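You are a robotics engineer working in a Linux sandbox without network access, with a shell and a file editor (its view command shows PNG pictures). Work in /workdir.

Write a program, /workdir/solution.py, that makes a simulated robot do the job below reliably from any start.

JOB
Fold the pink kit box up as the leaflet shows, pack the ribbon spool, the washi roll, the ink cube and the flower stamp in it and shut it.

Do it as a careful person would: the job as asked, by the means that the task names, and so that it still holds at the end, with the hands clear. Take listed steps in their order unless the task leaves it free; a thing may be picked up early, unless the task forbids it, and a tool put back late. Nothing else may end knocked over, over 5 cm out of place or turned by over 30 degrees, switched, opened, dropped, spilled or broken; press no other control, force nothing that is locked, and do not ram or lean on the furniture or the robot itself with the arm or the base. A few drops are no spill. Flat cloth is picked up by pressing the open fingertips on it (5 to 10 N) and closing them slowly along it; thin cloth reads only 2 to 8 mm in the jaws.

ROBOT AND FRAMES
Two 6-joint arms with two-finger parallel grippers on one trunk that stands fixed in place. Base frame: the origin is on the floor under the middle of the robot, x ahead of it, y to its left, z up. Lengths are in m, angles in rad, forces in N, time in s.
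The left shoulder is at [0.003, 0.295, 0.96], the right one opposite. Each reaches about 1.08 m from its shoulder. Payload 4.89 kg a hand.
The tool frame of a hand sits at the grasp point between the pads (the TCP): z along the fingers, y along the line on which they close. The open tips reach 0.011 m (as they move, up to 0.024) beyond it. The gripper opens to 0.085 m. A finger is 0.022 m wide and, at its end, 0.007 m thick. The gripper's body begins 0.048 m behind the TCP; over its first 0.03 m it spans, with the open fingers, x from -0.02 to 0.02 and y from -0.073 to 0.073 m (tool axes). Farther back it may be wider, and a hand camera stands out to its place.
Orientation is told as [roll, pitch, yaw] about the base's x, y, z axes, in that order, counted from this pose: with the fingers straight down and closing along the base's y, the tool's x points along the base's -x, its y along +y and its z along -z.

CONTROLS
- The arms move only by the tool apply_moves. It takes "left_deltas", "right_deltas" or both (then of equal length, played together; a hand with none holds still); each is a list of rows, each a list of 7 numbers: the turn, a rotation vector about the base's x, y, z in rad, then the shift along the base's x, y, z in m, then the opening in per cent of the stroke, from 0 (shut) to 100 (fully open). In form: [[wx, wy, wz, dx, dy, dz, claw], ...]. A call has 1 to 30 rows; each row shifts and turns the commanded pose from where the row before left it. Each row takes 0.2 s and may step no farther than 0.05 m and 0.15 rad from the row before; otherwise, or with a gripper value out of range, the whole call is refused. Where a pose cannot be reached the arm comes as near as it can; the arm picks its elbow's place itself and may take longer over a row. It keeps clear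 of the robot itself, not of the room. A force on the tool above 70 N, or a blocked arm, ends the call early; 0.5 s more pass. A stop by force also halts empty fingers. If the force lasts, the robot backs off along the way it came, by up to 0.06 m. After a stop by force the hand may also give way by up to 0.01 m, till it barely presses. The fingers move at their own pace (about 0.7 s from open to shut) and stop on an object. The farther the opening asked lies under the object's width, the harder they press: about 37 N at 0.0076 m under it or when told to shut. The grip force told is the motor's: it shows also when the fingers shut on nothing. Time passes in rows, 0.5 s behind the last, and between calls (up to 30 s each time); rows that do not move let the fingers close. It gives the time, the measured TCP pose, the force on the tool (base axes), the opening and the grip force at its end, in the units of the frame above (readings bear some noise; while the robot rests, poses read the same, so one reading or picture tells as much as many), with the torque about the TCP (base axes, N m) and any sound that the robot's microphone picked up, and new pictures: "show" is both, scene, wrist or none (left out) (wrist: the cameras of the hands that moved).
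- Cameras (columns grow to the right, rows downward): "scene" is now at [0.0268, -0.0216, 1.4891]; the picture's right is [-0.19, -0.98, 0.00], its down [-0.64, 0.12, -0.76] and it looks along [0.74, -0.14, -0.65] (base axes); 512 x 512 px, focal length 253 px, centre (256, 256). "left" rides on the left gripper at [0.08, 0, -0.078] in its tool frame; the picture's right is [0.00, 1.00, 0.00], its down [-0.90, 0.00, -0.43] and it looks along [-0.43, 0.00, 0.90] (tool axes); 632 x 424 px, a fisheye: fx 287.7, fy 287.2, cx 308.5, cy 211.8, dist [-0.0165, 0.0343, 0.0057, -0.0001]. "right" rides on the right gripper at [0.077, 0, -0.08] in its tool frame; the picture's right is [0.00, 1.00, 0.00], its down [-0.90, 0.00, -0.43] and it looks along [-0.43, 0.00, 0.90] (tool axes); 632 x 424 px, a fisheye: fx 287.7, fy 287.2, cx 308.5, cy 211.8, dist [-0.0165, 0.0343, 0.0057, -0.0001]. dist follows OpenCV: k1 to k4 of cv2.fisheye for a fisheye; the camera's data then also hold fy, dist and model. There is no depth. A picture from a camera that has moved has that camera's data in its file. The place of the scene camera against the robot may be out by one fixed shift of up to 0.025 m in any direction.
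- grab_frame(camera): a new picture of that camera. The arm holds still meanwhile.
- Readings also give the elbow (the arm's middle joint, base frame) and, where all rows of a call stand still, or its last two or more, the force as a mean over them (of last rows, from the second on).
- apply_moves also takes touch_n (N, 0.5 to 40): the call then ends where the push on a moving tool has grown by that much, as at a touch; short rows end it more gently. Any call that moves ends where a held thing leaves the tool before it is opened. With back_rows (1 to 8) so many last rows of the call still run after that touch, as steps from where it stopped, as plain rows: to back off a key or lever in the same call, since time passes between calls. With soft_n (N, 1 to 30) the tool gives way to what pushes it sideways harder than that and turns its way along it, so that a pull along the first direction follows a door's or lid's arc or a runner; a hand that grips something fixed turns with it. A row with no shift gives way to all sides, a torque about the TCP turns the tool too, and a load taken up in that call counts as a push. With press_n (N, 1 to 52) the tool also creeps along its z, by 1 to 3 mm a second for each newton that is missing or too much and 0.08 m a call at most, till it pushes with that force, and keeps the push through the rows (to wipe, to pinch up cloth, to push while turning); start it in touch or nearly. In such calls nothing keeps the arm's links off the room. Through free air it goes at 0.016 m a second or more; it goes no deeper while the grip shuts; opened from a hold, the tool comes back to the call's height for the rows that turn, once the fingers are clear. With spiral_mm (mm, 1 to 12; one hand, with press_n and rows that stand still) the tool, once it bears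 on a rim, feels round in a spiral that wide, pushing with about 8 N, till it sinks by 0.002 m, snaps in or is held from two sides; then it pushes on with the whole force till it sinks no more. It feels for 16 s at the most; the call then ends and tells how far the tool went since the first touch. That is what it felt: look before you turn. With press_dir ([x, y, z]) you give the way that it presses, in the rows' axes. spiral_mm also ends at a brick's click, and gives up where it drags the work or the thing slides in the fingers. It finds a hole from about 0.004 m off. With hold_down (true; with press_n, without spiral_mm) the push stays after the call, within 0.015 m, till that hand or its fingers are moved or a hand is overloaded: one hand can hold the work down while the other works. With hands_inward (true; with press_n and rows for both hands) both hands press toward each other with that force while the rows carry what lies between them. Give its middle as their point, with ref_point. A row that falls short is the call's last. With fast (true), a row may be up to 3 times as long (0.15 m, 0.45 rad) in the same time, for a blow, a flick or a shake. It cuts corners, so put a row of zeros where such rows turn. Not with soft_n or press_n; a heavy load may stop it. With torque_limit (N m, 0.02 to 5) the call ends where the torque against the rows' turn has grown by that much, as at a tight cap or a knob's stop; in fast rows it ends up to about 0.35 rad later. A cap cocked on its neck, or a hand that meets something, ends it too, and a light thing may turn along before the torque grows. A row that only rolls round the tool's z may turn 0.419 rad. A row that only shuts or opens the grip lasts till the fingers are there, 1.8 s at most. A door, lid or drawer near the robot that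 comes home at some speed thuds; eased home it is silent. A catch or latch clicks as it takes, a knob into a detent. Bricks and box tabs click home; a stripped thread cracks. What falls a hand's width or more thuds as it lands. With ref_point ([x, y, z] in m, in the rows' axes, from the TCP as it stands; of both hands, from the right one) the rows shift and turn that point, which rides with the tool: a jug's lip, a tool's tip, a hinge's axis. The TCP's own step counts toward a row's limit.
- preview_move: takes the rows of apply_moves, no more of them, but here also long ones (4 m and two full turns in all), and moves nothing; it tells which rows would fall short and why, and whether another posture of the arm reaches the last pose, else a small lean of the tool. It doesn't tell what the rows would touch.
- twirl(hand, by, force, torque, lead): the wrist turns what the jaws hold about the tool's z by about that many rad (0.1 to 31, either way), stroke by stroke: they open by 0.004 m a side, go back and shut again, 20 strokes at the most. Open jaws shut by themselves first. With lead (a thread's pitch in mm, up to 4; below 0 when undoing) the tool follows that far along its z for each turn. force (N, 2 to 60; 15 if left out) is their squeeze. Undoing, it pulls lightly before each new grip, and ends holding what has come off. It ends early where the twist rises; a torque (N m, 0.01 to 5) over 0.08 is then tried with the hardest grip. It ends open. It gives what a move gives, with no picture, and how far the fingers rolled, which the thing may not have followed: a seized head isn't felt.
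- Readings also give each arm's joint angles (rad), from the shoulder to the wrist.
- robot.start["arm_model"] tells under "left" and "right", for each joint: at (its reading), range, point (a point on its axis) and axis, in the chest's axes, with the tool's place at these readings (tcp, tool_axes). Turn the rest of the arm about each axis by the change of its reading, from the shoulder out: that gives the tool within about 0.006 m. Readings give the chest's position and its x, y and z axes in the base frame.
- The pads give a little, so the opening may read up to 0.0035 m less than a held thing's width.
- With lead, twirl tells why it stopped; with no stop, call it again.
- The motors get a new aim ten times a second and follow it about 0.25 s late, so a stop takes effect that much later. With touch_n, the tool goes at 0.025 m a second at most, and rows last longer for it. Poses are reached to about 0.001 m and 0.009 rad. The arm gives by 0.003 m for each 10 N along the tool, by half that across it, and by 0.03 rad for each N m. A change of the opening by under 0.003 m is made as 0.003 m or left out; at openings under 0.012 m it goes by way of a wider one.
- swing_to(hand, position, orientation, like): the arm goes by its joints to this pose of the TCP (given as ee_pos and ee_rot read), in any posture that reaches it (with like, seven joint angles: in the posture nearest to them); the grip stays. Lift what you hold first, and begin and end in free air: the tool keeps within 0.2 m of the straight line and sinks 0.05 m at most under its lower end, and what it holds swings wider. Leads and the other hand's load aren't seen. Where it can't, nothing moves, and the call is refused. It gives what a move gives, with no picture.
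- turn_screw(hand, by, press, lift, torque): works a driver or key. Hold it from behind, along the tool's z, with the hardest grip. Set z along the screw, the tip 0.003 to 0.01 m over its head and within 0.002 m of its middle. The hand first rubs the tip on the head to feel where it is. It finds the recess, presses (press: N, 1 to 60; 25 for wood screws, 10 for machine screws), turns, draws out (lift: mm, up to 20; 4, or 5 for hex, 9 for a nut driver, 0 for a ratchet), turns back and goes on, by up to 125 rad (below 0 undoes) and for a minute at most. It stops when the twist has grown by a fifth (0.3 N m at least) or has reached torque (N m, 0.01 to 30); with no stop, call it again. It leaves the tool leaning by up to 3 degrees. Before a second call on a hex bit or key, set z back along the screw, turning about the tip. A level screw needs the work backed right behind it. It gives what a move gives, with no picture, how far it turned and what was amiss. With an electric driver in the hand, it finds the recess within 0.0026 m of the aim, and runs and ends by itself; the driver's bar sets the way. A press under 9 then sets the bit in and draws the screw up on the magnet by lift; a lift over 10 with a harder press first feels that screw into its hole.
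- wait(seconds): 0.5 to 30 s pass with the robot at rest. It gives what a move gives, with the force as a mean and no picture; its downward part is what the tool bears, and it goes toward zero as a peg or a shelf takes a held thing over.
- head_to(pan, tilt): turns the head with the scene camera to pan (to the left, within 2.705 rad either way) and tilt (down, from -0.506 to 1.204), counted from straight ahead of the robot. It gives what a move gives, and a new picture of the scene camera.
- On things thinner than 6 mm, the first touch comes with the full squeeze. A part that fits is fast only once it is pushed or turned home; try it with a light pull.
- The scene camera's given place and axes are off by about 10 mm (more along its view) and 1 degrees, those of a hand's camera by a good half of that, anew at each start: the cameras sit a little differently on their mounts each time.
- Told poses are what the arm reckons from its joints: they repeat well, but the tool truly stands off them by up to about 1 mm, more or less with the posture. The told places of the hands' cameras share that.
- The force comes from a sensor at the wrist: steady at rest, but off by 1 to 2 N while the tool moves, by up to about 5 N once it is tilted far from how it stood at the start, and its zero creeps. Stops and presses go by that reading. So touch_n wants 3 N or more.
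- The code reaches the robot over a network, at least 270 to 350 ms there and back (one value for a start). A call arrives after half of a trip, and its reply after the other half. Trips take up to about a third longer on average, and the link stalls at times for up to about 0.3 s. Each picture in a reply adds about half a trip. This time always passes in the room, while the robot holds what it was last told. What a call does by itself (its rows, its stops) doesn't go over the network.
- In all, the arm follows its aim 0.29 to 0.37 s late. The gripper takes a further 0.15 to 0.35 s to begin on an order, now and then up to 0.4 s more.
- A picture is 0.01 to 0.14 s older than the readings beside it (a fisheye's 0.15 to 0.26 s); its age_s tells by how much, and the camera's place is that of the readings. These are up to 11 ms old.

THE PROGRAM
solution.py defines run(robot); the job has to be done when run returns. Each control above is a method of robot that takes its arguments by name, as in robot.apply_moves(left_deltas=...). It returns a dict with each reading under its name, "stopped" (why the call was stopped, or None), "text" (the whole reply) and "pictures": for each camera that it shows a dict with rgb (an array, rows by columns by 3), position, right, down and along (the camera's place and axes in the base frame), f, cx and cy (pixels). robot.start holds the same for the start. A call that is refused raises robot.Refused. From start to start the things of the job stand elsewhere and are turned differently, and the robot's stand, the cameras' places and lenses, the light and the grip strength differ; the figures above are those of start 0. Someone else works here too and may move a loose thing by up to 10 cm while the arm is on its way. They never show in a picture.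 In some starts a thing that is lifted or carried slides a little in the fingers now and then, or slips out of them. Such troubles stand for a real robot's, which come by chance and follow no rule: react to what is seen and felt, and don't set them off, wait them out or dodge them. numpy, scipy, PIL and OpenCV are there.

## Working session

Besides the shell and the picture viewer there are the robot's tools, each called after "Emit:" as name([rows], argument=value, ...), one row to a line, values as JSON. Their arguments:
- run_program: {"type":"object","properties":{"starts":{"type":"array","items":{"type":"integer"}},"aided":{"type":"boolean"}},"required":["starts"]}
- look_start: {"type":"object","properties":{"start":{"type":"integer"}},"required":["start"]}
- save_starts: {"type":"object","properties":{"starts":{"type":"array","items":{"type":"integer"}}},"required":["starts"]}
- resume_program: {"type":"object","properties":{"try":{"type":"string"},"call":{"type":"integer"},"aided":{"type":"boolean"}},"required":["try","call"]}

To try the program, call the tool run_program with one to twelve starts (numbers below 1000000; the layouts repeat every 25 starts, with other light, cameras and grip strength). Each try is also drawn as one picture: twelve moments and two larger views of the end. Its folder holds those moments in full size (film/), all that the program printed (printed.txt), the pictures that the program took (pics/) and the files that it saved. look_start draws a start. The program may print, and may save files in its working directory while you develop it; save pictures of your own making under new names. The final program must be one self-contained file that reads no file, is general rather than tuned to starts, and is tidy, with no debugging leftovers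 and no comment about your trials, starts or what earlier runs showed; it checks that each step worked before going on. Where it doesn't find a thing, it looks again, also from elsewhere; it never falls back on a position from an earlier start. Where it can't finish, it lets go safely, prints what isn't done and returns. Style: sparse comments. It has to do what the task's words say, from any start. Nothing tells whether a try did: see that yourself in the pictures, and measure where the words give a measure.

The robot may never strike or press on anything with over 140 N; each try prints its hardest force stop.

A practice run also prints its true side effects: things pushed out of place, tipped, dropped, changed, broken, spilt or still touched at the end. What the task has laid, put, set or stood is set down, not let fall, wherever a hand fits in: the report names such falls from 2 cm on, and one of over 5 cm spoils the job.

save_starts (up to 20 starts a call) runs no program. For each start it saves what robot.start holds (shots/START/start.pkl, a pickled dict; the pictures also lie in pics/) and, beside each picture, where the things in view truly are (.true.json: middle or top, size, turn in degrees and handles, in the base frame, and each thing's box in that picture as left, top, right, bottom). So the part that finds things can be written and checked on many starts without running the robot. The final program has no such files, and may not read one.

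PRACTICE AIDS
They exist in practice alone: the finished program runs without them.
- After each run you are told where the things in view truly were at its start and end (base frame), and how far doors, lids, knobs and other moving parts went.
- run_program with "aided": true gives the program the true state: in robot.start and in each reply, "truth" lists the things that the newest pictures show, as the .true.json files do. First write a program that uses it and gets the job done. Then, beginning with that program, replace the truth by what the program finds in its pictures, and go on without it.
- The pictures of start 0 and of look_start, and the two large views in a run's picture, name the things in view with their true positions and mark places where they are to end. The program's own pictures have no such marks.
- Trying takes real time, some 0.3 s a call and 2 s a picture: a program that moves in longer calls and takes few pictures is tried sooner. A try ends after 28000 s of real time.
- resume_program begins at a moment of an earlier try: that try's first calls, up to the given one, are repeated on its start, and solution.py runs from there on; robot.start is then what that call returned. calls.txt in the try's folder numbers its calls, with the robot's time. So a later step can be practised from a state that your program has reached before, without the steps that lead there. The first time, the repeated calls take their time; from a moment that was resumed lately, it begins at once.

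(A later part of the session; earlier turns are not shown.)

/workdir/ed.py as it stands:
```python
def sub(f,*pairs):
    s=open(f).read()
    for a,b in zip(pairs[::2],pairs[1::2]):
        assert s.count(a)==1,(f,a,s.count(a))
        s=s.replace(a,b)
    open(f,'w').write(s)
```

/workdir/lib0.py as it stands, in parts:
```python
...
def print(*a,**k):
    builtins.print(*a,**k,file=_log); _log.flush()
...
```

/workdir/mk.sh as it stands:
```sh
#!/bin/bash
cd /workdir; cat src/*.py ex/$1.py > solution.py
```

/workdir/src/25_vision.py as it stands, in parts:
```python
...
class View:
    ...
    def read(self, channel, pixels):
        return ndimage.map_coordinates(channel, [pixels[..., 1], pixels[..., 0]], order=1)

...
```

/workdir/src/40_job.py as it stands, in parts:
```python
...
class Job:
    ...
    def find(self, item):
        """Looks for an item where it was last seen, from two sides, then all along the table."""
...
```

```bash
cd /workdir && for d in runs/050_*; do echo $d; grep -E " over tcp" $d/log.txt | cut -c1-150; grep -B30 -m1 " open tcp" $d/log.txt | grep "locate" | tail -1 | sed -E 's/.*true/true/'; grep -E " (open|astride|down|pinch|jam) tcp.*top" $d/log.txt | sed -E 's/ box.*//; s/tcp\[[^]]*\] //; s/ [LR]be=[0-9]+//g'; done; grep -E "SETBACK|STOP" runs/050_*/log.txt | grep -v "left the tool"
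```

```text
runs/050_start254
  #39 t108 l over tcp[-28.  30.  36.] e[-2.7  0.   6.2] F[-8.  -0.7 14. ] w65.2/8 | 
  #51 t142 l over tcp[30. 30. 37.] e[4.2 0.2 6.8] F[ 9.8  0.7 11.4] w65.5/8 | 
true 0 fr=28 Lbe=86 Lfe=87 Ls=86 Rbe=86 Rfe=87 Rs=84 top=25
  #147 t443 r open e[0.3 0.1 1.4] F[ 0.  -1.1  2.5] w46.4/0 | fr=91 in=8 Lfe=95 Ls=86 Rfe=96 Rs=86 top=68
  #149 t445 r astride e[0.4 0.1 3.3] F[0.8 0.7 6.4] w47.2/2 | fr=91 in=14 Lfe=93 Ls=91 Rfe=93 Rs=91 top=98
  #153 t452 r down e[ 0.1 -0.8  0.3] F[-4.1 -5.3  3.6] w31.1/11 | fr=88 in=45 Lfe=90 Ls=91 Rfe=90 Rs=90 top=94
  #158 t461 r pinch e[ 0.6 -2.5 -1.7] F[-0.2 -4.8 -5.6] w9.2/17 | bk=1 fr=90 in=109 Lfe=90 Ls=90 Rfe=90 Rs=89 top=71
runs/050_start265
  #40 t107 r over tcp[-29. -30.  38.] e[-3.2  0.3  8.3] F[-6.9  1.8 16.3] w64.0/8 | 
  #57 t158 l over tcp[27.  0. 39.] e[2.1 0.2 8.8] F[ 6.2  2.1 16.3] w63.6/6 | 
true 0 fr=36 Lbe=86 Lfe=87 Ls=83 Rbe=87 Rfe=87 Rs=86 top=16
  #176 t504 r open e[0.3 0.3 1.4] F[-0.8 -0.4  4. ] w46.0/0 | fr=91 in=9 Lfe=99 Ls=84 Rfe=100 Rs=85 top=64
  #178 t507 r astride e[0.  0.8 4.6] F[0.1 1.  7.9] w46.8/2 | fr=91 in=15 Lfe=93 Ls=91 Rfe=93 Rs=91 top=98
  #182 t513 r down e[0.3 1.  1.3] F[-0.   2.1  3.1] w32.9/1 | fr=90 in=54 Lfe=90 Ls=91 Rfe=90 Rs=91 top=98
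  #188 t522 r pinch e[-0.1 -0.7 -0.5] F[-2.4 -1.7 -0.2] w9.2/17 | fr=90 in=108 Lfe=90 Ls=89 Rfe=90 Rs=89 top=72
runs/050_start516
  #41 t119 r over tcp[-27. -29.  38.] e[-2.1  0.6  8.4] F[-7.  -1.7 17.8] w63.5/8 | 
  #50 t149 r over tcp[ 30. -30.  38.] e[ 4.7 -0.4  8.3] F[10.   0.4 14.1] w65.3/8 | 
true 0 fr=35 Lbe=87 Lfe=88 Ls=82 Rbe=86 Rfe=86 Rs=84 top=18
  #141 t414 r open e[-0.6  0.5  0.7] F[ 1.1 -0.7  2.9] w47.3/0 | fr=91 in=9 Lfe=103 Ls=83 Rfe=101 Rs=84 top=65
  #143 t416 r astride e[-0.6  1.   3.3] F[0.7 1.5 8.1] w48.4/2 | fr=91 in=16 Lfe=93 Ls=91 Rfe=93 Rs=91 top=99
  #147 t424 r down e[-1.3  0.4 -1.8] F[-0.7  5.  -1. ] w32.8/2 | fr=88 in=54 Lfe=90 Ls=91 Rfe=90 Rs=91 top=97
  #153 t433 r pinch e[ 0.  -0.7 -0.9] F[-1.2 -1.7  0.2] w9.3/14 | fr=90 in=109 Lfe=90 Ls=88 Rfe=90 Rs=90 top=72
runs/050_start605
  #39 t109 r over tcp[-25. -30.  31.] e[ 0.4 -0.   0.5] F[ 0.7  0.  -0.2] w60.1/0 | 
  #49 t142 r over tcp[-27. -30.  39.] e[-1.6  0.1  9.1] F[-8.7 -0.3 19. ] w62.0/8 | 
  #58 t172 r over tcp[ 25. -30.  30.] e[-0.4 -0.2 -0.1] F[0.6 0.3 0. ] w60.1/0 | 
  #69 t204 r over tcp[ 29. -31.  39.] e[ 4.1 -0.6  8.8] F[ 6.3  1.1 14.5] w61.6/6 | 
true 0 fr=28 Lbe=86 Lfe=87 Ls=86 Rbe=86 Rfe=89 Rs=84 top=26
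  #169 t499 r open e[0.2 0.5 1.3] F[-0.5  0.4  2.4] w46.0/0 | fr=90 in=9 Lfe=94 Ls=87 Rfe=96 Rs=86 top=67
  #171 t501 r astride e[0.3 0.6 3.4] F[-1.4 -0.3  6.3] w46.4/1 | fr=90 in=16 Lfe=92 Ls=90 Rfe=92 Rs=90 top=98
  #175 t507 r down e[ 0.1 -0.3  1.5] F[0.1 1.6 2.4] w31.9/1 | fr=90 in=53 Lfe=90 Ls=90 Rfe=90 Rs=90 top=98
  #181 t518 r pinch e[ 0.  -1.7 -0.4] F[-1.5 -3.4 -0.6] w9.2/13 | fr=90 in=110 Lfe=90 Ls=90 Rfe=90 Rs=89 top=71
runs/050_start265/log.txt:SETBACK the box has been moved
runs/050_start265/log.txt:SETBACK the box has been moved
```

```bash
cd /workdir && sed -n 1,48p runs/050_start605/log.txt | cut -c1-230; echo; sed -n 3,22p runs/049_start605/log.txt | cut -c1-200; grep -B6 -A3 SETBACK runs/050_start265/log.txt | cut -c1-220;  grep -c SETBACK runs/049_*/log.txt
```

```text
  #19 survey0 [ 0.772 -0.117] 23.4 err[-0.2  0.7] 0.4 z1.7 [np.float64(0.0), np.float64(0.01), np.float64(0.0), np.float64(0.0), np.float64(0.0), np.float64(0.0), np.float64(0.0), np.float64(0.0)] n1635 fit  | true 0 
  #26 survey [ 0.772 -0.117] 23.4 err[-0.   0.6] 0.4 z0.4 0.577 0.424 -0.643 [1.   0.99 0.98] n1891 fit  | true 0 
CK 26
== t65 stand a side up right 0.0108 ((0, 50, 2.8), array([1.57, 0.55, 3.14]))
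  #29 confirm left [ 0.771 -0.119] 23.5 err[-1.3 -0.4] 0.5 z0.4 doubt 0.6 apart 1.7 discord 0.05 n169
  #31 t84 l hold tcp[-1. 56. 28.] e[0. 0. 0.] F[ 0.  -3.  28.7] w0.0/27 | 
  #32 confirm left [ 0.77  -0.119] 24.4 err[-2.2 -0.1] 1.4 z0.4 doubt 2.3 apart 4.0 discord 0.02 n99
  #35 t97 r touch -0.5 tcp[-109.  -30.   22.] e[0. 0. 0.] F[ 0.9 -0.8  2.1] w60.1/0 | 
  #36 t99 r in tcp[-99. -30.  21.] e[-2.7 -0.   0.2] F[-8.8 -2.1  1.4] w61.2/4 | 
  #37 t100 r in tcp[-99. -30.  21.] e[-3.  -0.1 -0.1] F[-11.2  -0.6   3.7] w61.6/7 | 
  #38 t106 r arc tcp[-73. -30.  60.] e[ 0.   0.1 -0. ] F[ 0.3 -0.1 -0.1] w60.1/0 | 
  #39 t109 r over tcp[-25. -30.  31.] e[ 0.4 -0.   0.5] F[ 0.7  0.  -0.2] w60.1/0 | 
  #43 locate right [ 0.772 -0.115] 23.7 err[-0.4  2. ] -0.3 z0.4 doubt 0.8 discord 0.00 [249   0   3   8] n170 fit  | true 0 Ls=6
CK 43
== t122 stand a side up right 0.0158 ((0, 50, 2.8), array([1.57, 0.55, 3.14]))
  #45 t130 r touch -0.3 tcp[-107.  -30.   22.] e[0. 0. 0.] F[ 0.9 -0.2  0. ] w59.6/0 | 
  #46 t132 r in tcp[-99. -30.  22.] e[-1.9  0.1  0.2] F[-7.1  0.4  2.9] w60.7/4 | 
  #47 t133 r in tcp[-98. -30.  21.] e[-2.9  0.1 -0.3] F[-11.2  -0.7   3.4] w61.6/6 | 
  #48 t138 r arc tcp[-74. -30.  59.] e[-1.6  0.3 -0.5] F[-4.5 -0.8  1.5] w60.5/3 | 
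  #49 t142 r over tcp[-27. -30.  39.] e[-1.6  0.1  9.1] F[-8.7 -0.3 19. ] w62.0/8 | 
  #53 locate right [ 0.773 -0.114] 24.3 err[0.  1.8] 0.3 z0.4 doubt 0.9 discord 0.03 [ 79 232 284 252] n123 fit Ls=88 | true 0 Lbe=-20 Lfe=-20 Ls=88
CK 53
== t154 stand a side up right 0.0109 ((0, 50, 2.8), array([1.57, 0.55, 3.14]))
  #55 t162 r touch -0.4 tcp[108. -30.  22.] e[0. 0. 0.] F[ 0.1 -0.3  1.6] w60.1/0 | 
  #56 t164 r in tcp[ 99. -30.  22.] e[ 2.3 -0.1  0.7] F[10.6 -0.7  0. ] w61.2/5 | 
  #57 t169 r arc tcp[ 74. -30.  59.] e[-0.3  0.3 -0.7] F[0.7 0.2 0.1] w60.1/0 | 
  #58 t172 r over tcp[ 25. -30.  30.] e[-0.4 -0.2 -0.1] F[0.6 0.3 0. ] w60.1/0 | 
  #62 locate right [ 0.773 -0.114] 24.1 err[1.9 1.4] 0.1 z0.4 doubt 1.1 discord 0.04 [258  31  36  39] n123 fit Ls=86 | true 0 Lbe=-20 Lfe=-20 Ls=88 Rs=7
CK 62
== t185 stand a side up right 0.0109 ((0, 50, 2.8), array([1.57, 0.55, 3.14]))
  #64 t192 r touch -0.4 tcp[108. -30.  22.] e[0. 0. 0.] F[-0.  -0.3  1. ] w59.6/0 | 
  #65 t193 r in tcp[ 98. -29.  22.] e[1.2 0.7 1.1] F[6.4 1.5 0.1] w60.5/3 | 
  #66 t194 r in tcp[ 97. -30.  22.] e[3.  0.2 0.8] F[8.9 0.5 0.3] w61.2/4 | 
  #67 t196 r in tcp[ 96. -31.  23.] e[ 3.4 -0.6  1.9] F[10.5  0.2  0.9] w61.2/5 | 
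  #68 t201 r arc tcp[ 72. -30.  60.] e[ 1.3 -0.5  0.2] F[ 4.5 -0.6  0.1] w60.5/2 | 
  #69 t204 r over tcp[ 29. -31.  39.] e[ 4.1 -0.6  8.8] F[ 6.3  1.1 14.5] w61.6/6 | 
  #73 locate right [ 0.771 -0.115] 23.2 err[1.1 1.3] 0.2 z0.4 doubt 2.3 discord 0.06 [ 41 227 278 240] n79 fit Ls=87 Rs=86 | true 0 Lbe=-20 Ls=88 Rbe=-8 Rfe=-8 Rs=84
  #73 locate right [ 0.771 -0.115] 23.2 err[1.1 1.3] 0.2 z0.4 doubt 2.3 discord 0.06 [ 42 227 278 241] n79 fit Ls=87 Rs=86 | true 0 Lbe=-20 Ls=88 Rbe=-8 Rfe=-8 Rs=84
  #77 locate right [ 0.771 -0.116] 23.0 err[0.7 1.3] 0.0 z0.4 doubt 0.8 discord 0.04 [ 44 180 233 207] n226 fit Ls=88 Rs=85 | true 0 Lbe=-20 Lfe=-20 Ls=88 Rbe=-8 Rfe=-8 Rs=84
CK 77
== t229 turn a front ear in right 0.015 ((0, 150, 2.8), array([0. , 0.3, 0. ]))
  #79 confirm left [ 0.772 -0.117] 23.2 err[ 1.2 -0.5] 0.2 z0.4 doubt 1.0 apart 2.1 discord 0.05 n90
  #81 t239 l hold tcp[ -4. 152.  28.] e[0. 0. 0.] F[-3.9  1.8 29.6] w0.0/28 | 
  #82 confirm left [ 0.771 -0.117] 22.8 err[-0.3 -0.2] -0.2 z0.4 doubt 1.5 apart 2.1 discord 0.01 n62
  #85 t252 r peak tcp[-63. -30.  49.] e[ 0.4 -0.   0.1] F[ 0.7 -0.2 -0.2] w5.5/0 | 
  #89 locate right [ 0.771 -0.116] 22.9 err[0.6 1.3] -0.1 z0.4 doubt 0.7 discord 0.05 [20 47 22] n163 fit Ls=86 Rs=84 Lfe=86 | true 0 Lbe=-20 Lfe=87 Ls=85 Rbe=-8 Rs=84
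CK 89
== t264 turn a front ear in right 0.02 ((0, 150, 2.8), array([0. , 0.3, 0. ]))

CK 26
== t67 stand a side up right 0.0108 ((0, 50, 2.8), array([1.57, 0.55, 3.14]))
  #29 confirm left [ 0.771 -0.119] 23.5 err[-1.2 -0.4] 0.5 z0.4 doubt 0.6 apart 1.7 discord 0.05 n169
  #31 t86 l hold tcp[-1. 55. 28.] e[0. 0. 0.] F[ 2.6 -4.9 28.3] w0.0/28 | 
  #32 confirm left [ 0.771 -0.119] 24.2 err[-1.6 -0.8] 1.2 z0.4 doubt 2.2 apart 3.5 discord 0.02 n104
  #35 t99 r touch -0.3 tcp[-109.  -30.   22.] e[0. 0. 0.] F[0.5 0.2 2.9] w60.1/0 | 
  #36 t101 r in tcp[-99. -29.  21.] e[-2.6  0.6  0. ] F[-9.6 -0.4  2.8] w61.2/5 | 
  #37 t102 r in tcp[-99. -30.  21.] e[-2.8  0.5 -0.3] F[-10.4  -1.1   2.4] w61.6/6 | 
  #38 t107 r arc tcp[-75. -30.  61.] e[-2.   0.2  1.5] F[-8.3 -1.   5.8] w61.2/6 | 
  #39 t110 r over tcp[-28. -30.  40.] e[-1.1  0.2  5.6] F[-7.5  0.2 12. ] w62.0/7 | 
  #43 locate right [ 0.774 -0.115] 24.2 err[1. 1.] 0.2 z0.4 doubt 0.9 discord 0.00 [  9 165 214 173] n132 fit Ls=84 | true 0 Lbe=-7 Lfe=-7 Ls=84
CK 43
== t122 stand a side up right 0.0108 ((0, 50, 2.8), array([1.57, 0.55, 3.14]))
  #45 t130 r touch -0.4 tcp[108. -30.  22.] e[0. 0. 0.] F[ 0.6 -0.8  1.3] w60.5/0 | 
  #46 t131 r in tcp[ 99. -30.  22.] e[2.5 0.2 0.7] F[8.3 1.2 0.9] w61.2/4 | 
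  #47 t132 r in tcp[ 98. -30.  22.] e[ 2.9 -0.4  0.8] F[10.1 -1.2  0.2] w61.6/5 | 
  #48 t134 r in tcp[ 97. -31.  23.] e[ 3.  -0.8  1.7] F[11.7 -2.3  0.3] w61.6/6 | 
  #49 t139 r arc tcp[ 73. -30.  62.] e[ 2.1 -0.4  2.4] F[ 7.  -0.4  3.7] w61.2/5 | 
  #50 t142 r over tcp[ 31. -30.  40.] e[ 3.8 -0.4  5.5] F[6.3 0.8 8.8] w62.5/5 | 
  #54 locate right [ 0.77  -0.116] 23.1 err[0.3 1.4] 0.1 z0.4 doubt 2.1 discord 0.01 [  9 194 243 203] n96 fit Ls=84 Rs=84 | true 0 Lbe=-7 Lfe=-7 Ls=84 Rbe=-5 Rs=84
  #80 locate right [ 0.815 -0.147] 106.8 err[-1.1  0.6] -0.2 z-0.6 doubt 0.7 discord 0.11 [17 43 18] n156 fit Ls=86 Rs=86 Lfe=86 | true 0 Lbe=-12 Lfe=87 Ls=83 Rbe=-12 Rs=86
CK 80
== t234 turn a front ear in right 0.0017 ((0, 150, 2.8), array([0.52, 0.42, 3.14]))
  #83 confirm left [ 0.814 -0.148] 107.0 err[-1.4  1. ] 0.0 z-0.6 doubt 0.6 apart 1.0 discord 0.31 n183
  #85 t247 l hold tcp[  1. 150.  29.] e[0. 0. 0.] F[-3.6 -1.3 28.5] w0.0/14 | 
  #86 confirm left [ 0.814 -0.149] 106.9 err[-2.4  1.8] -0.1 z-0.6 doubt 0.8 apart 1.9 discord 0.37 n111
SETBACK the box has been moved
  #89 locate right [ 0.815 -0.147] 106.7 err[-1.   0.7] -0.3 z-0.6 doubt 0.7 discord 0.11 [17] n151 fit Ls=86 Rs=86 Lfe=86 | true 0 Lbe=-12 Lfe=87 Ls=83 Rbe=-12 Rs=86
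CK 89
== t251 turn a front ear in right 0.0017 ((0, 150, 2.8), array([0.52, 0.42, 3.14]))
  #92 t257 l hold tcp[  2. 151.  29.] e[0. 0. 0.] F[-4.1 -2.  28.9] w0.0/14 | 
  #95 t270 r peak tcp[ 64. -29.  49.] e[0.4 0.8 0.3] F[-0.6  0.5 -0.3] w6.0/1 | 
  #99 locate right [ 0.814 -0.146] 106.8 err[-0.3  0.6] -0.2 z-0.6 doubt 0.7 discord 0.03 [10 37 12] n164 fit Ls=83 Rs=86 Lfe=86 Rfe=86 | true 0 Lbe=-12 Lfe=87 Ls=83 Rbe=-12 Rs=84
CK 99
== t282 turn a back ear in right 0.015 ((0, 200, 2.8), array([1.05, 0.55, 2.44]))
  #102 confirm left [ 0.815 -0.148] 106.6 err[-2.2  1. ] -0.4 z-0.6 doubt 0.6 apart 2.2 discord 0.38 n184
SETBACK the box has been moved
  #105 locate right [ 0.815 -0.146] 106.8 err[-0.1  0.3] -0.2 z-0.6 doubt 0.6 discord 0.03 [9] n197 fit Ls=83 Rs=86 Lfe=86 Rfe=86 | true 0 Lfe=87 Ls=83 Rbe=-12 Rfe=87 Rs=84
CK 105
== t293 turn a back ear in right 0.015 ((0, 200, 2.8), array([1.05, 0.55, 2.44]))
runs/049_start259/log.txt:0
runs/049_start262/log.txt:0
runs/049_start265/log.txt:0
runs/049_start516/log.txt:0
runs/049_start541/log.txt:0
runs/049_start605/log.txt:0
```

```bash
cd /workdir && grep -hE "locate" runs/049_*/log.txt | grep -E "be=-|fe=-" | sed -E 's/\[[ 0-9]+\] n/n/' | cut -c1-200 | head -40; for r in 049 042; do python3 - <<EOF
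import re,glob,numpy as np
D=[];C=[]
for f in glob.glob('runs/${r}_*/log.txt'):
    t=open(f).read(); t=t[:t.find('lift the front wall')]
    D+=[(float(a),float(b)) for a,b in re.findall(r'locate.*doubt ([\d.]+) discord ([\d.]+)',t)]
    C+=[(float(a),float(b)) for a,b in re.findall(r'confirm.*apart ([\d.]+) discord ([\d.]+)',t)]
print('$r',len(D),np.percentile(D,[50,90,100],axis=0).T.round(2).tolist(),len(C),np.percentile(C,[50,90,100],axis=0).T.round(2).tolist())
EOF
done
```

```text
  #43 locate left [ 0.724 -0.096] -16.2 err[0.3 1.8] -0.2 z-1.3 doubt 1.1 discord 0.10 n96 fit Ls=84 | true 0 Lbe=-6 Lfe=-6 Ls=84
  #61 locate right [ 0.72  -0.095] -17.5 err[-1.2  0.7] 0.5 z-1.3 doubt 2.1 discord 0.02 n92 fit Ls=83 Rs=84 | true 0 Lbe=-6 Ls=84 Rs=83
  #74 locate right [ 0.72  -0.095] -17.6 err[-1.6  0.8] 0.4 z-1.3 doubt 0.7 discord 0.00 n175 fit Ls=86 Rs=83 Lfe=86 | true 0 Lbe=-6 Lfe=87 Ls=83 Rs=83
  #81 locate right [ 0.72  -0.095] -17.6 err[-1.7  0.5] 0.4 z-1.3 doubt 0.7 discord 0.00 n172 fit Ls=86 Rs=84 Lfe=86 Rfe=86 | true 0 Lbe=-6 Ls=83 Rfe=87 Rs=84
  #44 locate right [ 0.762 -0.027] -7.2 err[1.  1.5] -0.2 z-0.0 doubt 0.9 discord 0.01 n134 fit Ls=84 | true 0 Lbe=-7 Lfe=-7 Ls=84
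  #55 locate right [ 0.759 -0.026] -8.2 err[0.1 1.5] -0.2 z-0.0 doubt 2.1 discord 0.04 n94 fit Ls=83 Rs=83 | true 0 Lbe=-7 Lfe=-7 Ls=84 Rbe=-1 Rs=82
  #68 locate right [ 0.76  -0.026] -8.4 err[0.2 2.4] -0.4 z-0.0 doubt 0.7 discord 0.01 n176 fit Ls=86 Rs=82 Lfe=86 | true 0 Lbe=-7 Lfe=88 Ls=83 Rbe=-1 Rs=82
  #75 locate right [ 0.76  -0.027] -8.3 err[0.7 0.2] -0.3 z-0.0 doubt 0.7 discord 0.02 n178 fit Ls=86 Rs=81 Lfe=86 Rfe=86 | true 0 bk=-1 Lbe=-7 Ls=83 lid=1 Rbe=-1 Rfe=87 Rs=81
  #88 locate left [ 0.758 -0.026] -8.3 err[-0.9  2. ] -0.3 z-0.0 doubt 0.7 discord 0.01 n181 fit Ls=86 Rs=81 Lfe=86 Rfe=85 Lbe=86 | true 0 fr=-1 in=1 Lbe=87 Lfe=88 Ls=85 Rbe=-1 Rfe=87 Rs=81
  #44 locate right [ 0.816 -0.145] 107.0 err[0.5 0.1] -0.0 z-0.7 doubt 1.1 discord 0.01 n110 fit Ls=83 | true 0 Lbe=-4 Lfe=-4 Ls=84
  #61 locate left [ 0.812 -0.149] 106.3 err[-0.8  4.8] -0.7 z-0.7 doubt 1.3 discord 0.02 n84 fit Ls=84 Rs=83 | true 0 Lbe=-4 Lfe=-4 Ls=83 Rbe=-1 Rs=82
  #76 locate right [ 0.815 -0.147] 106.6 err[-0.2  0.8] -0.4 z-0.7 doubt 0.7 discord 0.00 n174 fit Ls=86 Rs=83 Lfe=86 | true 0 Lbe=-4 Lfe=89 Ls=82 Rbe=-1 Rs=82
  #89 locate right [ 0.815 -0.147] 106.6 err[-0.1  0.7] -0.4 z-0.7 doubt 0.7 discord 0.00 n173 fit Ls=82 Rs=86 Lfe=86 Rfe=86 | true 0 bk=-1 Lbe=-4 Lfe=89 Ls=82 lid=1 Rbe=-1 Rs=82
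  #102 locate right [ 0.816 -0.147] 106.5 err[0.  0.1] 0.5 z-0.7 doubt 0.6 discord 0.00 n197 fit Ls=84 Rs=86 Lfe=87 Rfe=86 Lbe=87 | true 0 Lbe=88 Lfe=89 Ls=84 Rbe=-1 Rfe=86
  #44 locate right [ 0.745 -0.138] -10.3 err[-0.8  0.8] -0.3 z-0.3 doubt 0.9 discord 0.01 n134 fit Ls=85 | true 0 Lbe=-6 Lfe=-6 Ls=84
  #56 locate right [ 0.743 -0.138] -11.3 err[0. 0.] 0.7 z-0.3 doubt 2.0 discord 0.02 n100 fit Ls=84 Rs=83 | true 0 Lbe=-6 Lfe=-6 Ls=84 Rbe=-1 Rfe=-1 Rs=82
  #69 locate right [ 0.743 -0.137] -11.5 err[-1.5  0.6] 0.5 z-0.3 doubt 0.7 discord 0.02 n175 fit Ls=86 Rs=83 Lfe=86 | true 0 Lbe=-6 Lfe=87 Ls=82 Rbe=-1 Rs=82
  #76 locate right [ 0.742 -0.138] -11.5 err[-1.6 -0.2] 0.5 z-0.3 doubt 0.7 discord 0.01 n172 fit Ls=86 Rs=83 Lfe=86 Rfe=86 | true 0 Lbe=-6 Ls=82 Rbe=-1 Rfe=87 Rs=82
  #89 locate left [ 0.745 -0.138] -11.7 err[0.8 0. ] 0.3 z-0.3 doubt 0.7 discord 0.01 n203 fit Ls=85 Rs=82 Lfe=86 Rfe=86 Lbe=86 | true 0 in=1 Lbe=87 Lfe=87 Ls=83 Rbe=-1 Rfe=87 Rs=82 top=-1
  #94 locate right [ 0.742 -0.138] -11.5 err[-2.1 -0.3] 0.5 z-0.3 doubt 0.7 discord 0.00 n250 fit Ls=84 Rs=83 Lfe=86 Rfe=86 Lbe=86 | true 0 in=1 Lbe=87 Lfe=87 Ls=83 Rbe=-1 Rfe=87 Rs=82 top=-1
  #44 locate right [ 0.747 -0.137] -10.5 err[0.2 1.8] 0.5 z-0.3 doubt 0.9 discord 0.03 n146 fit Ls=84 | true 0 Lbe=-7 Lfe=-7 Ls=84
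  #55 locate right [ 0.745 -0.137] -11.1 err[0.6 1.5] -0.1 z-0.3 doubt 1.3 discord 0.04 n112 fit Ls=84 Rs=84 | true 0 Lbe=-7 Lfe=-7 Ls=84 Rs=83
  #68 locate right [ 0.745 -0.137] -11.2 err[0.9 1.4] -0.2 z-0.3 doubt 0.7 discord 0.00 n175 fit Ls=86 Rs=83 Lfe=86 | true 0 Lbe=-7 Lfe=88 Ls=83 Rs=83
  #75 locate right [ 0.745 -0.137] -11.2 err[1.2 1.2] -0.2 z-0.3 doubt 0.7 discord 0.00 n173 fit Ls=86 Rs=82 Lfe=86 Rfe=86 | true 0 Lbe=-7 Ls=83 Rfe=87 Rs=82
  #43 locate right [ 0.774 -0.115] 24.2 err[1. 1.] 0.2 z0.4 doubt 0.9 discord 0.00 n132 fit Ls=84 | true 0 Lbe=-7 Lfe=-7 Ls=84
  #54 locate right [ 0.77  -0.116] 23.1 err[0.3 1.4] 0.1 z0.4 doubt 2.1 discord 0.01 n96 fit Ls=84 Rs=84 | true 0 Lbe=-7 Lfe=-7 Ls=84 Rbe=-5 Rs=84
  #67 locate right [ 0.77  -0.115] 23.1 err[0.8 1.6] 0.1 z0.4 doubt 0.7 discord 0.01 n166 fit Ls=86 Rs=83 Lfe=86 | true 0 Lbe=-7 Lfe=88 Ls=84 Rbe=-5 Rs=84
  #74 locate right [ 0.77  -0.116] 23.0 err[0.9 1.2] 0.0 z0.4 doubt 0.7 discord 0.00 n170 fit Ls=86 Rs=82 Lfe=86 Rfe=86 | true 0 Lbe=-7 Ls=84 Rbe=-5 Rfe=87 Rs=82
  #87 locate left [ 0.77  -0.118] 23.1 err[-0.8 -0.5] 0.1 z0.4 doubt 0.6 discord 0.00 n205 fit Ls=86 Rs=82 Lfe=86 Rfe=86 Lbe=86 | true 0 fr=-1 in=1 Lbe=85 Lfe=88 Ls=84 Rbe=-5 Rfe=87 Rs=82
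049 42 [[0.7, 1.39, 2.1], [0.0, 0.02, 0.1]] 51 [[1.8, 3.5, 5.4], [0.02, 0.09, 0.35]]
042 84 [[0.7, 1.1, 2.2], [0.0, 0.04, 0.12]] 111 [[1.5, 3.1, 6.5], [0.01, 0.07, 0.32]]
```

```bash
cd /workdir && PYTHONPATH=. python3 -c "
from ed import sub
sub('src/37_pack.py', 'base, 169, 86)', 'base, 159, 84)')
" && ./mk.sh none && grep -n "159, 84" solution.py
```

```text
1286:        [Crease("stand a side up", ("side", side), WALL, (0, -30, 30), base, 159, 84) for side in (-1, 1)],
```

Emit:
run_program(starts=[705,716,724,713,714,715,717,718,719,720,721,722])

```text
start 705: the program ran to its end; ended at 838 s after 287 calls; force stops 0; side effects: none; picture: runs/051_start705/film.png
truly, at the start (base frame, m): pink kit box middle [0.772, -0.118, 0.741], turned 23.0 degrees; ribbon spool middle [0.919, -0.426, 0.754], turned -173.0 degrees; pink kit box inside top [0.771, -0.116, 0.743], turned 23.0 degrees; washi roll middle [0.843, -0.433, 0.752], turned -173.0 degrees; ink cube middle [0.911, -0.34, 0.754], turned -178.0 degrees; flower stamp middle [0.838, -0.347, 0.754], turned -178.0 degrees; pink kit box lid flap middle [0.67, 0.118, 0.741], turned to 0.0 degrees (shut 90.0, open 0.0); pink kit box left lid wing middle [0.614, 0.009, 0.741], turned to 0.0 degrees (shut 90.0, open 0.0); pink kit box lid middle [0.702, 0.044, 0.741], turned to -0.0 degrees (shut 90.0, open 0.0); pink kit box left back ear middle [0.639, -0.077, 0.741], turned to 0.0 degrees (shut 90.0, open 0.0); pink kit box back wall middle [0.736, -0.034, 0.741], turned to -0.0 degrees (shut 90.0, open 0.0); pink kit box right lid wing middle [0.788, 0.084, 0.741], turned to 0.0 degrees (shut 90.0, open 0.0); pink kit box right back ear middle [0.833, 0.007, 0.741], turned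 to 0.0 degrees (shut 90.0, open 0.0); pink kit box left side middle [0.675, -0.16, 0.741], turned to -0.0 degrees (shut 90.0, open 0.0); pink kit box right side middle [0.869, -0.076, 0.741], turned to -0.0 degrees (shut 90.0, open 0.0); pink kit box left front ear middle [0.712, -0.244, 0.741], turned to -0.0 degrees (shut 90.0, open 0.0)
truly, at the end (base frame, m): pink kit box inside top [0.73, 0.0, 0.743], turned 1.0 degrees; pink kit box wall top middle [0.73, -0.066, 0.789], turned to 91.3 degrees (shut 90.0, open 0.0); pink kit box front wall middle [0.73, -0.069, 0.766], turned to 89.4 degrees (shut 90.0, open 0.0); pink kit box back wall middle [0.729, 0.066, 0.766], turned to 87.3 degrees (shut 90.0, open 0.0); pink kit box left lid wing middle [0.653, 0.001, 0.772], turned to 91.4 degrees (shut 90.0, open 0.0); pink kit box left side middle [0.648, -0.003, 0.766], turned to 89.8 degrees (shut 90.0, open 0.0); pink kit box inner wall middle [0.73, -0.062, 0.766], turned to 87.8 degrees (shut 90.0, open 0.0); pink kit box lid flap middle [0.73, -0.057, 0.771], turned to 87.2 degrees (shut 90.0, open 0.0); pink kit box lid middle [0.73, 0.005, 0.79], turned to 92.4 degrees (shut 90.0, open 0.0)
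truly, parts that move: pink kit box lid flap turns from 90 (shut) to 0 (open) degrees: 0 at the start, 0 to 129.9 on the way, 87.2 at the end; pink kit box left lid wing turns from 90 (shut) to 0 (open) degrees: 0 at the start, 0 to 154.5 on the way, 91.4 at the end; pink kit box lid turns from 90 (shut) to 0 (open) degrees: -0 at the start, -0.1 to 92.6 on the way, 92.4 at the end; pink kit box left back ear turns from 90 (shut) to 0 (open) degrees: 0 at the start, -16.8 to 146.8 on the way, 89.4 at the end; pink kit box back wall turns from 90 (shut) to 0 (open) degrees: -0 at the start, -0.1 to 90.5 on the way, 87.3 at the end; pink kit box right lid wing turns from 90 (shut) to 0 (open) degrees: 0 at the start, 0 to 154.2 on the way, 90.9 at the end; pink kit box right back ear turns from 90 (shut) to 0 (open) degrees: 0 at the start, -20.5 to 145.9 on the way, 89.4 at the end; pink kit box left side turns from 90 (shut) to 0 (open) degrees: -0 at the start, -0 to 142.2 on the way, 89.8 at the end

start 716: the program ran to its end; ended at 902 s after 315 calls; force stops 0; side effects: none; picture: runs/051_start716/film.png
truly, at the start (base frame, m): pink kit box middle [0.744, -0.14, 0.741], turned -11.0 degrees; ribbon spool middle [0.822, -0.528, 0.754], turned -139.0 degrees; pink kit box inside top [0.744, -0.138, 0.743], turned -11.0 degrees; washi roll middle [0.763, -0.575, 0.752], turned -139.0 degrees; ink cube middle [0.769, -0.461, 0.754], turned -144.0 degrees; flower stamp middle [0.711, -0.507, 0.754], turned -144.0 degrees; pink kit box left back ear middle [0.658, -0.031, 0.741], turned to 0.0 degrees (shut 90.0, open 0.0); pink kit box left side middle [0.64, -0.119, 0.741], turned to -0.0 degrees (shut 90.0, open 0.0); pink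 kit box left lid wing middle [0.686, 0.055, 0.741], turned to 0.0 degrees (shut 90.0, open 0.0); pink kit box left front ear middle [0.622, -0.21, 0.741], turned to -0.0 degrees (shut 90.0, open 0.0); pink kit box back wall middle [0.762, -0.051, 0.741], turned to -0.0 degrees (shut 90.0, open 0.0); pink kit box lid middle [0.779, 0.033, 0.741], turned to -0.0 degrees (shut 90.0, open 0.0); pink kit box front wall middle [0.726, -0.229, 0.741], turned to -0.0 degrees (shut 90.0, open 0.0); pink kit box wall top middle [0.72, -0.256, 0.741], turned to -0.0 degrees (shut 90.0, open 0.0); goods tray middle [0.766, -0.518, 0.746], turned -142.0 degrees; pink kit box inner wall middle [0.715, -0.282, 0.741], turned to 0.0 degrees (shut 90.0, open 0.0)
truly, at the end (base frame, m): pink kit box inside top [0.671, -0.021, 0.743], turned -11.0 degrees; pink kit box wall top middle [0.658, -0.085, 0.789], turned to 91.7 degrees (shut 90.0, open 0.0); pink kit box front wall middle [0.657, -0.088, 0.766], turned to 89.4 degrees (shut 90.0, open 0.0); pink kit box lid flap middle [0.659, -0.077, 0.771], turned to 87.4 degrees (shut 90.0, open 0.0); pink kit box inner wall middle [0.658, -0.081, 0.766], turned to 87.4 degrees (shut 90.0, open 0.0); pink kit box left lid wing middle [0.596, -0.003, 0.772], turned to 92.0 degrees (shut 90.0, open 0.0); pink kit box left side middle [0.59, -0.006, 0.766], turned to 89.6 degrees (shut 90.0, open 0.0); pink kit box back wall middle [0.684, 0.044, 0.766], turned to 87.3 degrees (shut 90.0, open 0.0); pink kit box lid middle [0.672, -0.016, 0.79], turned to 92.2 degrees (shut 90.0, open 0.0); pink kit box right lid wing middle [0.746, -0.034, 0.772], turned to 93.1 degrees (shut 90.0, open 0.0); pink kit box right side middle [0.75,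 -0.039, 0.766], turned to 89.5 degrees (shut 90.0, open 0.0); goods tray middle [0.766, -0.518, 0.746], turned -142.0 degrees
truly, parts that move: pink kit box left back ear turns from 90 (shut) to 0 (open) degrees: 0 at the start, -13.7 to 147.8 on the way, 89.4 at the end; pink kit box left side turns from 90 (shut) to 0 (open) degrees: -0 at the start, -0 to 141.1 on the way, 89.6 at the end; pink kit box left lid wing turns from 90 (shut) to 0 (open) degrees: 0 at the start, 0 to 155.7 on the way, 92 at the end; pink kit box left front ear turns from 90 (shut) to 0 (open) degrees: -0 at the start, -13.7 to 148.8 on the way, 89.6 at the end; pink kit box back wall turns from 90 (shut) to 0 (open) degrees: -0 at the start, -0.3 to 90.5 on the way, 87.3 at the end; pink kit box lid turns from 90 (shut) to 0 (open) degrees: -0 at the start, -0.3 to 92.6 on the way, 92.2 at the end; pink kit box front wall turns from 90 (shut) to 0 (open) degrees: -0 at the start, -0.7 to 92 on the way, 89.4 at the end; pink kit box wall top turns from 90 (shut) to 0 (open) degrees: -0 at the start, -0.3 to 98.9 on the way, 91.7 at the end

start 724: the program ran to its end; ended at 864 s after 297 calls; force stops 0; side effects: none; picture: runs/051_start724/film.png
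truly, at the start (base frame, m): pink kit box middle [0.831, -0.104, 0.741], turned 7.0 degrees; ribbon spool middle [0.756, -0.358, 0.754], turned -70.0 degrees; pink kit box inside top [0.831, -0.102, 0.743], turned 7.0 degrees; washi roll middle [0.778, -0.431, 0.752], turned -70.0 degrees; ink cube middle [0.674, -0.383, 0.754], turned -76.0 degrees; flower stamp middle [0.696, -0.454, 0.754], turned -76.0 degrees; pink kit box left back ear middle [0.715, -0.027, 0.741], turned to 0.0 degrees (shut 90.0, open 0.0); pink kit box left lid wing middle [0.715, 0.062, 0.741], turned to 0.0 degrees (shut 90.0, open 0.0); pink kit box left side middle [0.726, -0.117, 0.741], turned to -0.0 degrees (shut 90.0, open 0.0); pink kit box back wall middle [0.82, -0.014, 0.741], turned to -0.0 degrees (shut 90.0, open 0.0); pink kit box lid middle [0.81, 0.071, 0.741], turned to -0.0 degrees (shut 90.0, open 0.0); pink kit box left front ear middle [0.737, -0.208, 0.741], turned to -0.0 degrees (shut 90.0, open 0.0); pink kit box lid flap middle [0.8, 0.151, 0.741], turned to 0.0 degrees (shut 90.0, open 0.0); pink kit box front wall middle [0.842, -0.194, 0.741], turned to -0.0 degrees (shut 90.0, open 0.0); pink kit box wall top middle [0.845, -0.221, 0.741], turned to -0.0 degrees (shut 90.0, open 0.0); pink kit box right lid wing middle [0.904, 0.085, 0.741], turned to 0.0 degrees (shut 90.0, open 0.0)
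truly, at the end (base frame, m): pink kit box inside top [0.694, -0.016, 0.743], turned -14.0 degrees; pink kit box wall top middle [0.678, -0.079, 0.79], turned to 90.5 degrees (shut 90.0, open 0.0); pink kit box front wall middle [0.677, -0.082, 0.766], turned to 89.4 degrees (shut 90.0, open 0.0); pink kit box inner wall middle [0.679, -0.075, 0.766], turned to 88.6 degrees (shut 90.0, open 0.0); pink kit box lid flap middle [0.68, -0.071, 0.771], turned to 87.2 degrees (shut 90.0, open 0.0); goods tray middle [0.727, -0.407, 0.746], turned -73.0 degrees; pink kit box left lid wing middle [0.62, 0.005, 0.772], turned to 92.1 degrees (shut 90.0, open 0.0); pink kit box left side middle [0.614, 0.002, 0.766], turned to 89.5 degrees (shut 90.0, open 0.0); pink kit box back wall middle [0.71, 0.048, 0.766], turned to 87.3 degrees (shut 90.0, open 0.0); pink kit box lid middle [0.695, -0.011, 0.79], turned to 92.4 degrees (shut 90.0, open 0.0); pink kit box right lid wing middle [0.769, -0.032, 0.772], turned to 89.7 degrees (shut 90.0, open 0.0); pink kit box right side middle [0.772, -0.037, 0.766], turned to 89.5 degrees (shut 90.0, open 0.0)
truly, parts that move: pink kit box left back ear turns from 90 (shut) to 0 (open) degrees: 0 at the start, -21.2 to 146.4 on the way, 89.4 at the end; pink kit box left lid wing turns from 90 (shut) to 0 (open) degrees: 0 at the start, 0 to 155.7 on the way, 92.1 at the end; pink kit box left side turns from 90 (shut) to 0 (open) degrees: -0 at the start, -0 to 143.8 on the way, 89.5 at the end; pink kit box back wall turns from 90 (shut) to 0 (open) degrees: -0 at the start, -0.1 to 90.5 on the way, 87.3 at the end; pink kit box lid turns from 90 (shut) to 0 (open) degrees: -0 at the start, -0.3 to 92.6 on the way, 92.4 at the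 end; pink kit box left front ear turns from 90 (shut) to 0 (open) degrees: -0 at the start, -21.2 to 149 on the way, 89.6 at the end; pink kit box lid flap turns from 90 (shut) to 0 (open) degrees: 0 at the start, 0 to 132.6 on the way, 87.2 at the end; pink kit box front wall turns from 90 (shut) to 0 (open) degrees: -0 at the start, -3 to 91.3 on the way, 89.4 at the end

start 713: the program ran to its end; ended at 875 s after 300 calls; force stops 0; side effects: none; picture: runs/051_start713/film.png
truly, at the start (base frame, m): pink kit box middle [0.778, -0.013, 0.741], turned -136.0 degrees; ribbon spool middle [0.881, -0.339, 0.754], turned 15.0 degrees; pink kit box inside top [0.779, -0.014, 0.743], turned -136.0 degrees; washi roll middle [0.955, -0.323, 0.752], turned 15.0 degrees; ink cube middle [0.899, -0.423, 0.754], turned 10.0 degrees; flower stamp middle [0.972, -0.408, 0.754], turned 10.0 degrees; pink kit box right front ear middle [0.637, -0.021, 0.741], turned to -0.0 degrees (shut 90.0, open 0.0); pink kit box inner wall middle [0.676, 0.091, 0.741], turned to 0.0 degrees (shut 90.0, open 0.0); pink kit box wall top middle [0.695, 0.071, 0.741], turned to -0.0 degrees (shut 90.0, open 0.0); pink kit box front wall middle [0.714, 0.052, 0.741], turned to -0.0 degrees (shut 90.0, open 0.0); pink kit box right side middle [0.702, -0.087, 0.741], turned to -0.0 degrees (shut 90.0, open 0.0); pink kit box left front ear middle [0.788, 0.127, 0.741], turned to -0.0 degrees (shut 90.0, open 0.0); pink kit box right back ear middle [0.765, -0.151, 0.741], turned to 0.0 degrees (shut 90.0, open 0.0); pink kit box left side middle [0.853, 0.061, 0.741], turned to -0.0 degrees (shut 90.0, open 0.0)
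truly, at the end (base frame, m): pink kit box middle [0.724, 0.021, 0.741], turned -155.0 degrees; pink kit box wall top middle [0.697, 0.078, 0.789], turned to 91.2 degrees (shut 90.0, open 0.0); pink kit box front wall middle [0.696, 0.081, 0.766], turned to 89.4 degrees (shut 90.0, open 0.0); pink kit box inner wall middle [0.699, 0.075, 0.766], turned to 88.0 degrees (shut 90.0, open 0.0); pink kit box lid flap middle [0.701, 0.071, 0.771], turned to 87.4 degrees (shut 90.0, open 0.0); pink kit box right back ear middle [0.702, -0.06, 0.766], turned to 89.4 degrees (shut 90.0, open 0.0); pink kit box right lid wing middle [0.657, -0.016, 0.772], turned to 91.7 degrees (shut 90.0, open 0.0); pink kit box right side middle [0.65, -0.014, 0.766], turned to 89.5 degrees (shut 90.0, open 0.0); pink kit box back wall middle [0.753, -0.041, 0.766], turned to 87.3 degrees (shut 90.0, open 0.0); pink kit box lid middle [0.727, 0.014, 0.79], turned to 92.2 degrees (shut 90.0, open 0.0); pink kit box left lid wing middle [0.796, 0.05, 0.772], turned to 89.5 degrees (shut 90.0, open 0.0); pink kit box left side middle [0.798, 0.055, 0.766], turned to 89.8 degrees (shut 90.0, open 0.0); pink kit box left back ear middle [0.801, -0.014, 0.766], turned to 89.4 degrees (shut 90.0, open 0.0)
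truly, parts that move: pink kit box right front ear turns from 90 (shut) to 0 (open) degrees: -0 at the start, -13.3 to 148.7 on the way, 89.6 at the end; pink kit box inner wall turns from 90 (shut) to 0 (open) degrees: 0 at the start, 0 to 109.2 on the way, 88 at the end; pink kit box wall top turns from 90 (shut) to 0 (open) degrees: -0 at the start, -0.3 to 98.8 on the way, 91.2 at the end; pink kit box front wall turns from 90 (shut) to 0 (open) degrees: -0 at the start, -1.7 to 91.2 on the way, 89.4 at the end; pink kit box right side turns from 90 (shut) to 0 (open) degrees: -0 at the start, -0 to 140.9 on the way, 89.5 at the end; pink kit box left front ear turns from 90 (shut) to 0 (open) degrees: -0 at the start, -12.6 to 149.1 on the way, 89.6 at the end; pink kit box right back ear turns from 90 (shut) to 0 (open) degrees: 0 at the start, -13.3 to 147.4 on the way, 89.4 at the end; pink kit box left side turns from 90 (shut) to 0 (open) degrees: -0 at the start, -0 to 140.6 on the way, 89.8 at the end

start 714: the program ran to its end; ended at 917 s after 306 calls; force stops 0; side effects: none; picture: runs/051_start714/film.png
truly, at the start (base frame, m): pink kit box middle [0.814, -0.035, 0.741], turned 4.0 degrees; ribbon spool middle [0.747, -0.372, 0.754], turned 115.0 degrees; pink kit box inside top [0.814, -0.034, 0.743], turned 4.0 degrees; washi roll middle [0.718, -0.302, 0.752], turned 115.0 degrees; ink cube middle [0.826, -0.339, 0.754], turned 110.0 degrees; flower stamp middle [0.798, -0.27, 0.754], turned 110.0 degrees; pink kit box left back ear middle [0.702, 0.047, 0.741], turned to 0.0 degrees (shut 90.0, open 0.0); pink kit box left lid wing middle [0.706, 0.136, 0.741], turned to 0.0 degrees (shut 90.0, open 0.0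); pink kit box left side middle [0.709, -0.043, 0.741], turned to -0.0 degrees (shut 90.0, open 0.0); goods tray middle [0.772, -0.32, 0.746], turned 113.0 degrees; pink kit box left front ear middle [0.716, -0.135, 0.741], turned to -0.0 degrees (shut 90.0, open 0.0); pink kit box back wall middle [0.807, 0.055, 0.741], turned to -0.0 degrees (shut 90.0, open 0.0); pink kit box lid middle [0.801, 0.141, 0.741], turned to -0.0 degrees (shut 90.0, open 0.0); pink kit box lid flap middle [0.795, 0.221, 0.741], turned to 0.0 degrees (shut 90.0, open 0.0); pink kit box front wall middle [0.821, -0.126, 0.741], turned to -0.0 degrees (shut 90.0, open 0.0); pink kit box inner wall middle [0.825, -0.18, 0.741], turned to 0.0 degrees (shut 90.0, open 0.0)
truly, at the end (base frame, m): pink kit box inside top [0.737, 0.048, 0.743], turned -11.0 degrees; pink kit box left lid wing middle [0.662, 0.065, 0.772], turned to 91.4 degrees (shut 90.0, open 0.0); pink kit box left side middle [0.656, 0.062, 0.766], turned to 89.6 degrees (shut 90.0, open 0.0); goods tray middle [0.779, -0.32, 0.746], turned 113.0 degrees; pink kit box back wall middle [0.749, 0.113, 0.766], turned to 87.4 degrees (shut 90.0, open 0.0); pink kit box wall top middle [0.725, -0.016, 0.79], turned to 89.3 degrees (shut 90.0, open 0.0); pink kit box lid middle [0.738, 0.054, 0.79], turned to 92.5 degrees (shut 90.0, open 0.0); pink kit box front wall middle [0.724, -0.019, 0.766], turned to 89.4 degrees (shut 90.0, open 0.0); pink kit box inner wall middle [0.725, -0.012, 0.766], turned to 89.9 degrees (shut 90.0, open 0.0); pink kit box lid flap middle [0.726, -0.008, 0.77], turned to 87.1 degrees (shut 90.0, open 0.0)
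truly, parts that move: pink kit box left back ear turns from 90 (shut) to 0 (open) degrees: 0 at the start, -22.4 to 147.6 on the way, 89.4 at the end; pink kit box left lid wing turns from 90 (shut) to 0 (open) degrees: 0 at the start, 0 to 154.7 on the way, 91.4 at the end; pink kit box left side turns from 90 (shut) to 0 (open) degrees: -0 at the start, -0 to 144.2 on the way, 89.6 at the end; pink kit box left front ear turns from 90 (shut) to 0 (open) degrees: -0 at the start, -22.4 to 147.8 on the way, 89.6 at the end; pink kit box back wall turns from 90 (shut) to 0 (open) degrees: -0 at the start, -0.7 to 90.5 on the way, 87.4 at the end; pink kit box lid turns from 90 (shut) to 0 (open) degrees: -0 at the start, -0.1 to 92.7 on the way, 92.5 at the end; pink kit box lid flap turns from 90 (shut) to 0 (open) degrees: 0 at the start, 0 to 130.1 on the way, 87.1 at the end; pink kit box front wall turns from 90 (shut) to 0 (open) degrees: -0 at the start, -2.2 to 91.1 on the way, 89.4 at the end

start 715: the program ran to its end; ended at 995 s after 342 calls; force stops 0; side effects: none; picture: runs/051_start715/film.png
truly, at the start (base frame, m): pink kit box middle [0.816, -0.147, 0.741], turned 107.0 degrees; ribbon spool middle [0.863, -0.494, 0.754], turned -179.0 degrees; pink kit box inside top [0.815, -0.147, 0.743], turned 107.0 degrees; washi roll middle [0.787, -0.491, 0.752], turned -179.0 degrees; ink cube middle [0.866, -0.408, 0.754], turned 176.0 degrees; flower stamp middle [0.792, -0.405, 0.754], turned 176.0 degrees; pink kit box right lid wing middle [0.617, -0.107, 0.741], turned to 0.0 degrees (shut 90.0, open 0.0); pink kit box right back ear middle [0.7, -0.071, 0.741], turned to 0.0 degrees (shut 90.0, open 0.0); pink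 kit box lid middle [0.647, -0.197, 0.741], turned to -0.0 degrees (shut 90.0, open 0.0); pink kit box lid flap middle [0.57, -0.22, 0.741], turned to -0.0 degrees (shut 90.0, open 0.0); pink kit box right side middle [0.786, -0.045, 0.741], turned to -0.0 degrees (shut 90.0, open 0.0); pink kit box back wall middle [0.729, -0.172, 0.741], turned to -0.0 degrees (shut 90.0, open 0.0); pink kit box left lid wing middle [0.672, -0.289, 0.741], turned to 0.0 degrees (shut 90.0, open 0.0); pink kit box right front ear middle [0.875, -0.019, 0.741], turned to -0.0 degrees (shut 90.0, open 0.0); pink kit box left back ear middle [0.76, -0.273, 0.741], turned to 0.0 degrees (shut 90.0, open 0.0)
truly, at the end (base frame, m): pink kit box inside top [0.673, 0.0, 0.743], turned -25.0 degrees; pink kit box wall top middle [0.645, -0.059, 0.79], turned to 90.2 degrees (shut 90.0, open 0.0); pink kit box left lid wing middle [0.604, 0.035, 0.772], turned to 91.1 degrees (shut 90.0, open 0.0); pink kit box left side middle [0.598, 0.033, 0.766], turned to 89.9 degrees (shut 90.0, open 0.0); pink kit box front wall middle [0.643, -0.062, 0.766], turned to 89.4 degrees (shut 90.0, open 0.0); pink kit box inner wall middle [0.646, -0.056, 0.766], turned to 89.0 degrees (shut 90.0, open 0.0); pink kit box lid flap middle [0.648, -0.052, 0.77], turned to 86.9 degrees (shut 90.0, open 0.0); pink kit box back wall middle [0.701, 0.06, 0.766], turned to 87.4 degrees (shut 90.0, open 0.0); pink kit box lid middle [0.675, 0.005, 0.789], turned to 92.7 degrees (shut 90.0, open 0.0); pink kit box right lid wing middle [0.743, -0.03, 0.772], turned to 90.6 degrees (shut 90.0, open 0.0); pink kit box right side middle [0.746, -0.036, 0.766], turned to 89.5 degrees (shut 90.0, open 0.0); goods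 tray middle [0.826, -0.45, 0.746], turned 178.0 degrees
truly, parts that move: pink kit box right lid wing turns from 90 (shut) to 0 (open) degrees: 0 at the start, 0 to 153.5 on the way, 90.6 at the end; pink kit box right back ear turns from 90 (shut) to 0 (open) degrees: 0 at the start, -14.9 to 148 on the way, 89.4 at the end; pink kit box lid turns from 90 (shut) to 0 (open) degrees: -0 at the start, -0.1 to 92.7 on the way, 92.7 at the end; pink kit box lid flap turns from 90 (shut) to 0 (open) degrees: -0 at the start, -0 to 134.7 on the way, 86.9 at the end; pink kit box right side turns from 90 (shut) to 0 (open) degrees: -0 at the start, -0 to 141.7 on the way, 89.5 at the end; pink kit box back wall turns from 90 (shut) to 0 (open) degrees: -0 at the start, -0.5 to 90.6 on the way, 87.4 at the end; pink kit box left lid wing turns from 90 (shut) to 0 (open) degrees: 0 at the start, 0 to 154.3 on the way, 91.1 at the end; pink kit box right front ear turns from 90 (shut) to 0 (open) degrees: -0 at the start, -15 to 148.3 on the way, 89.6 at the end

start 717: the program ran to its end; ended at 975 s after 340 calls; force stops 0; side effects: none; picture: runs/051_start717/film.png
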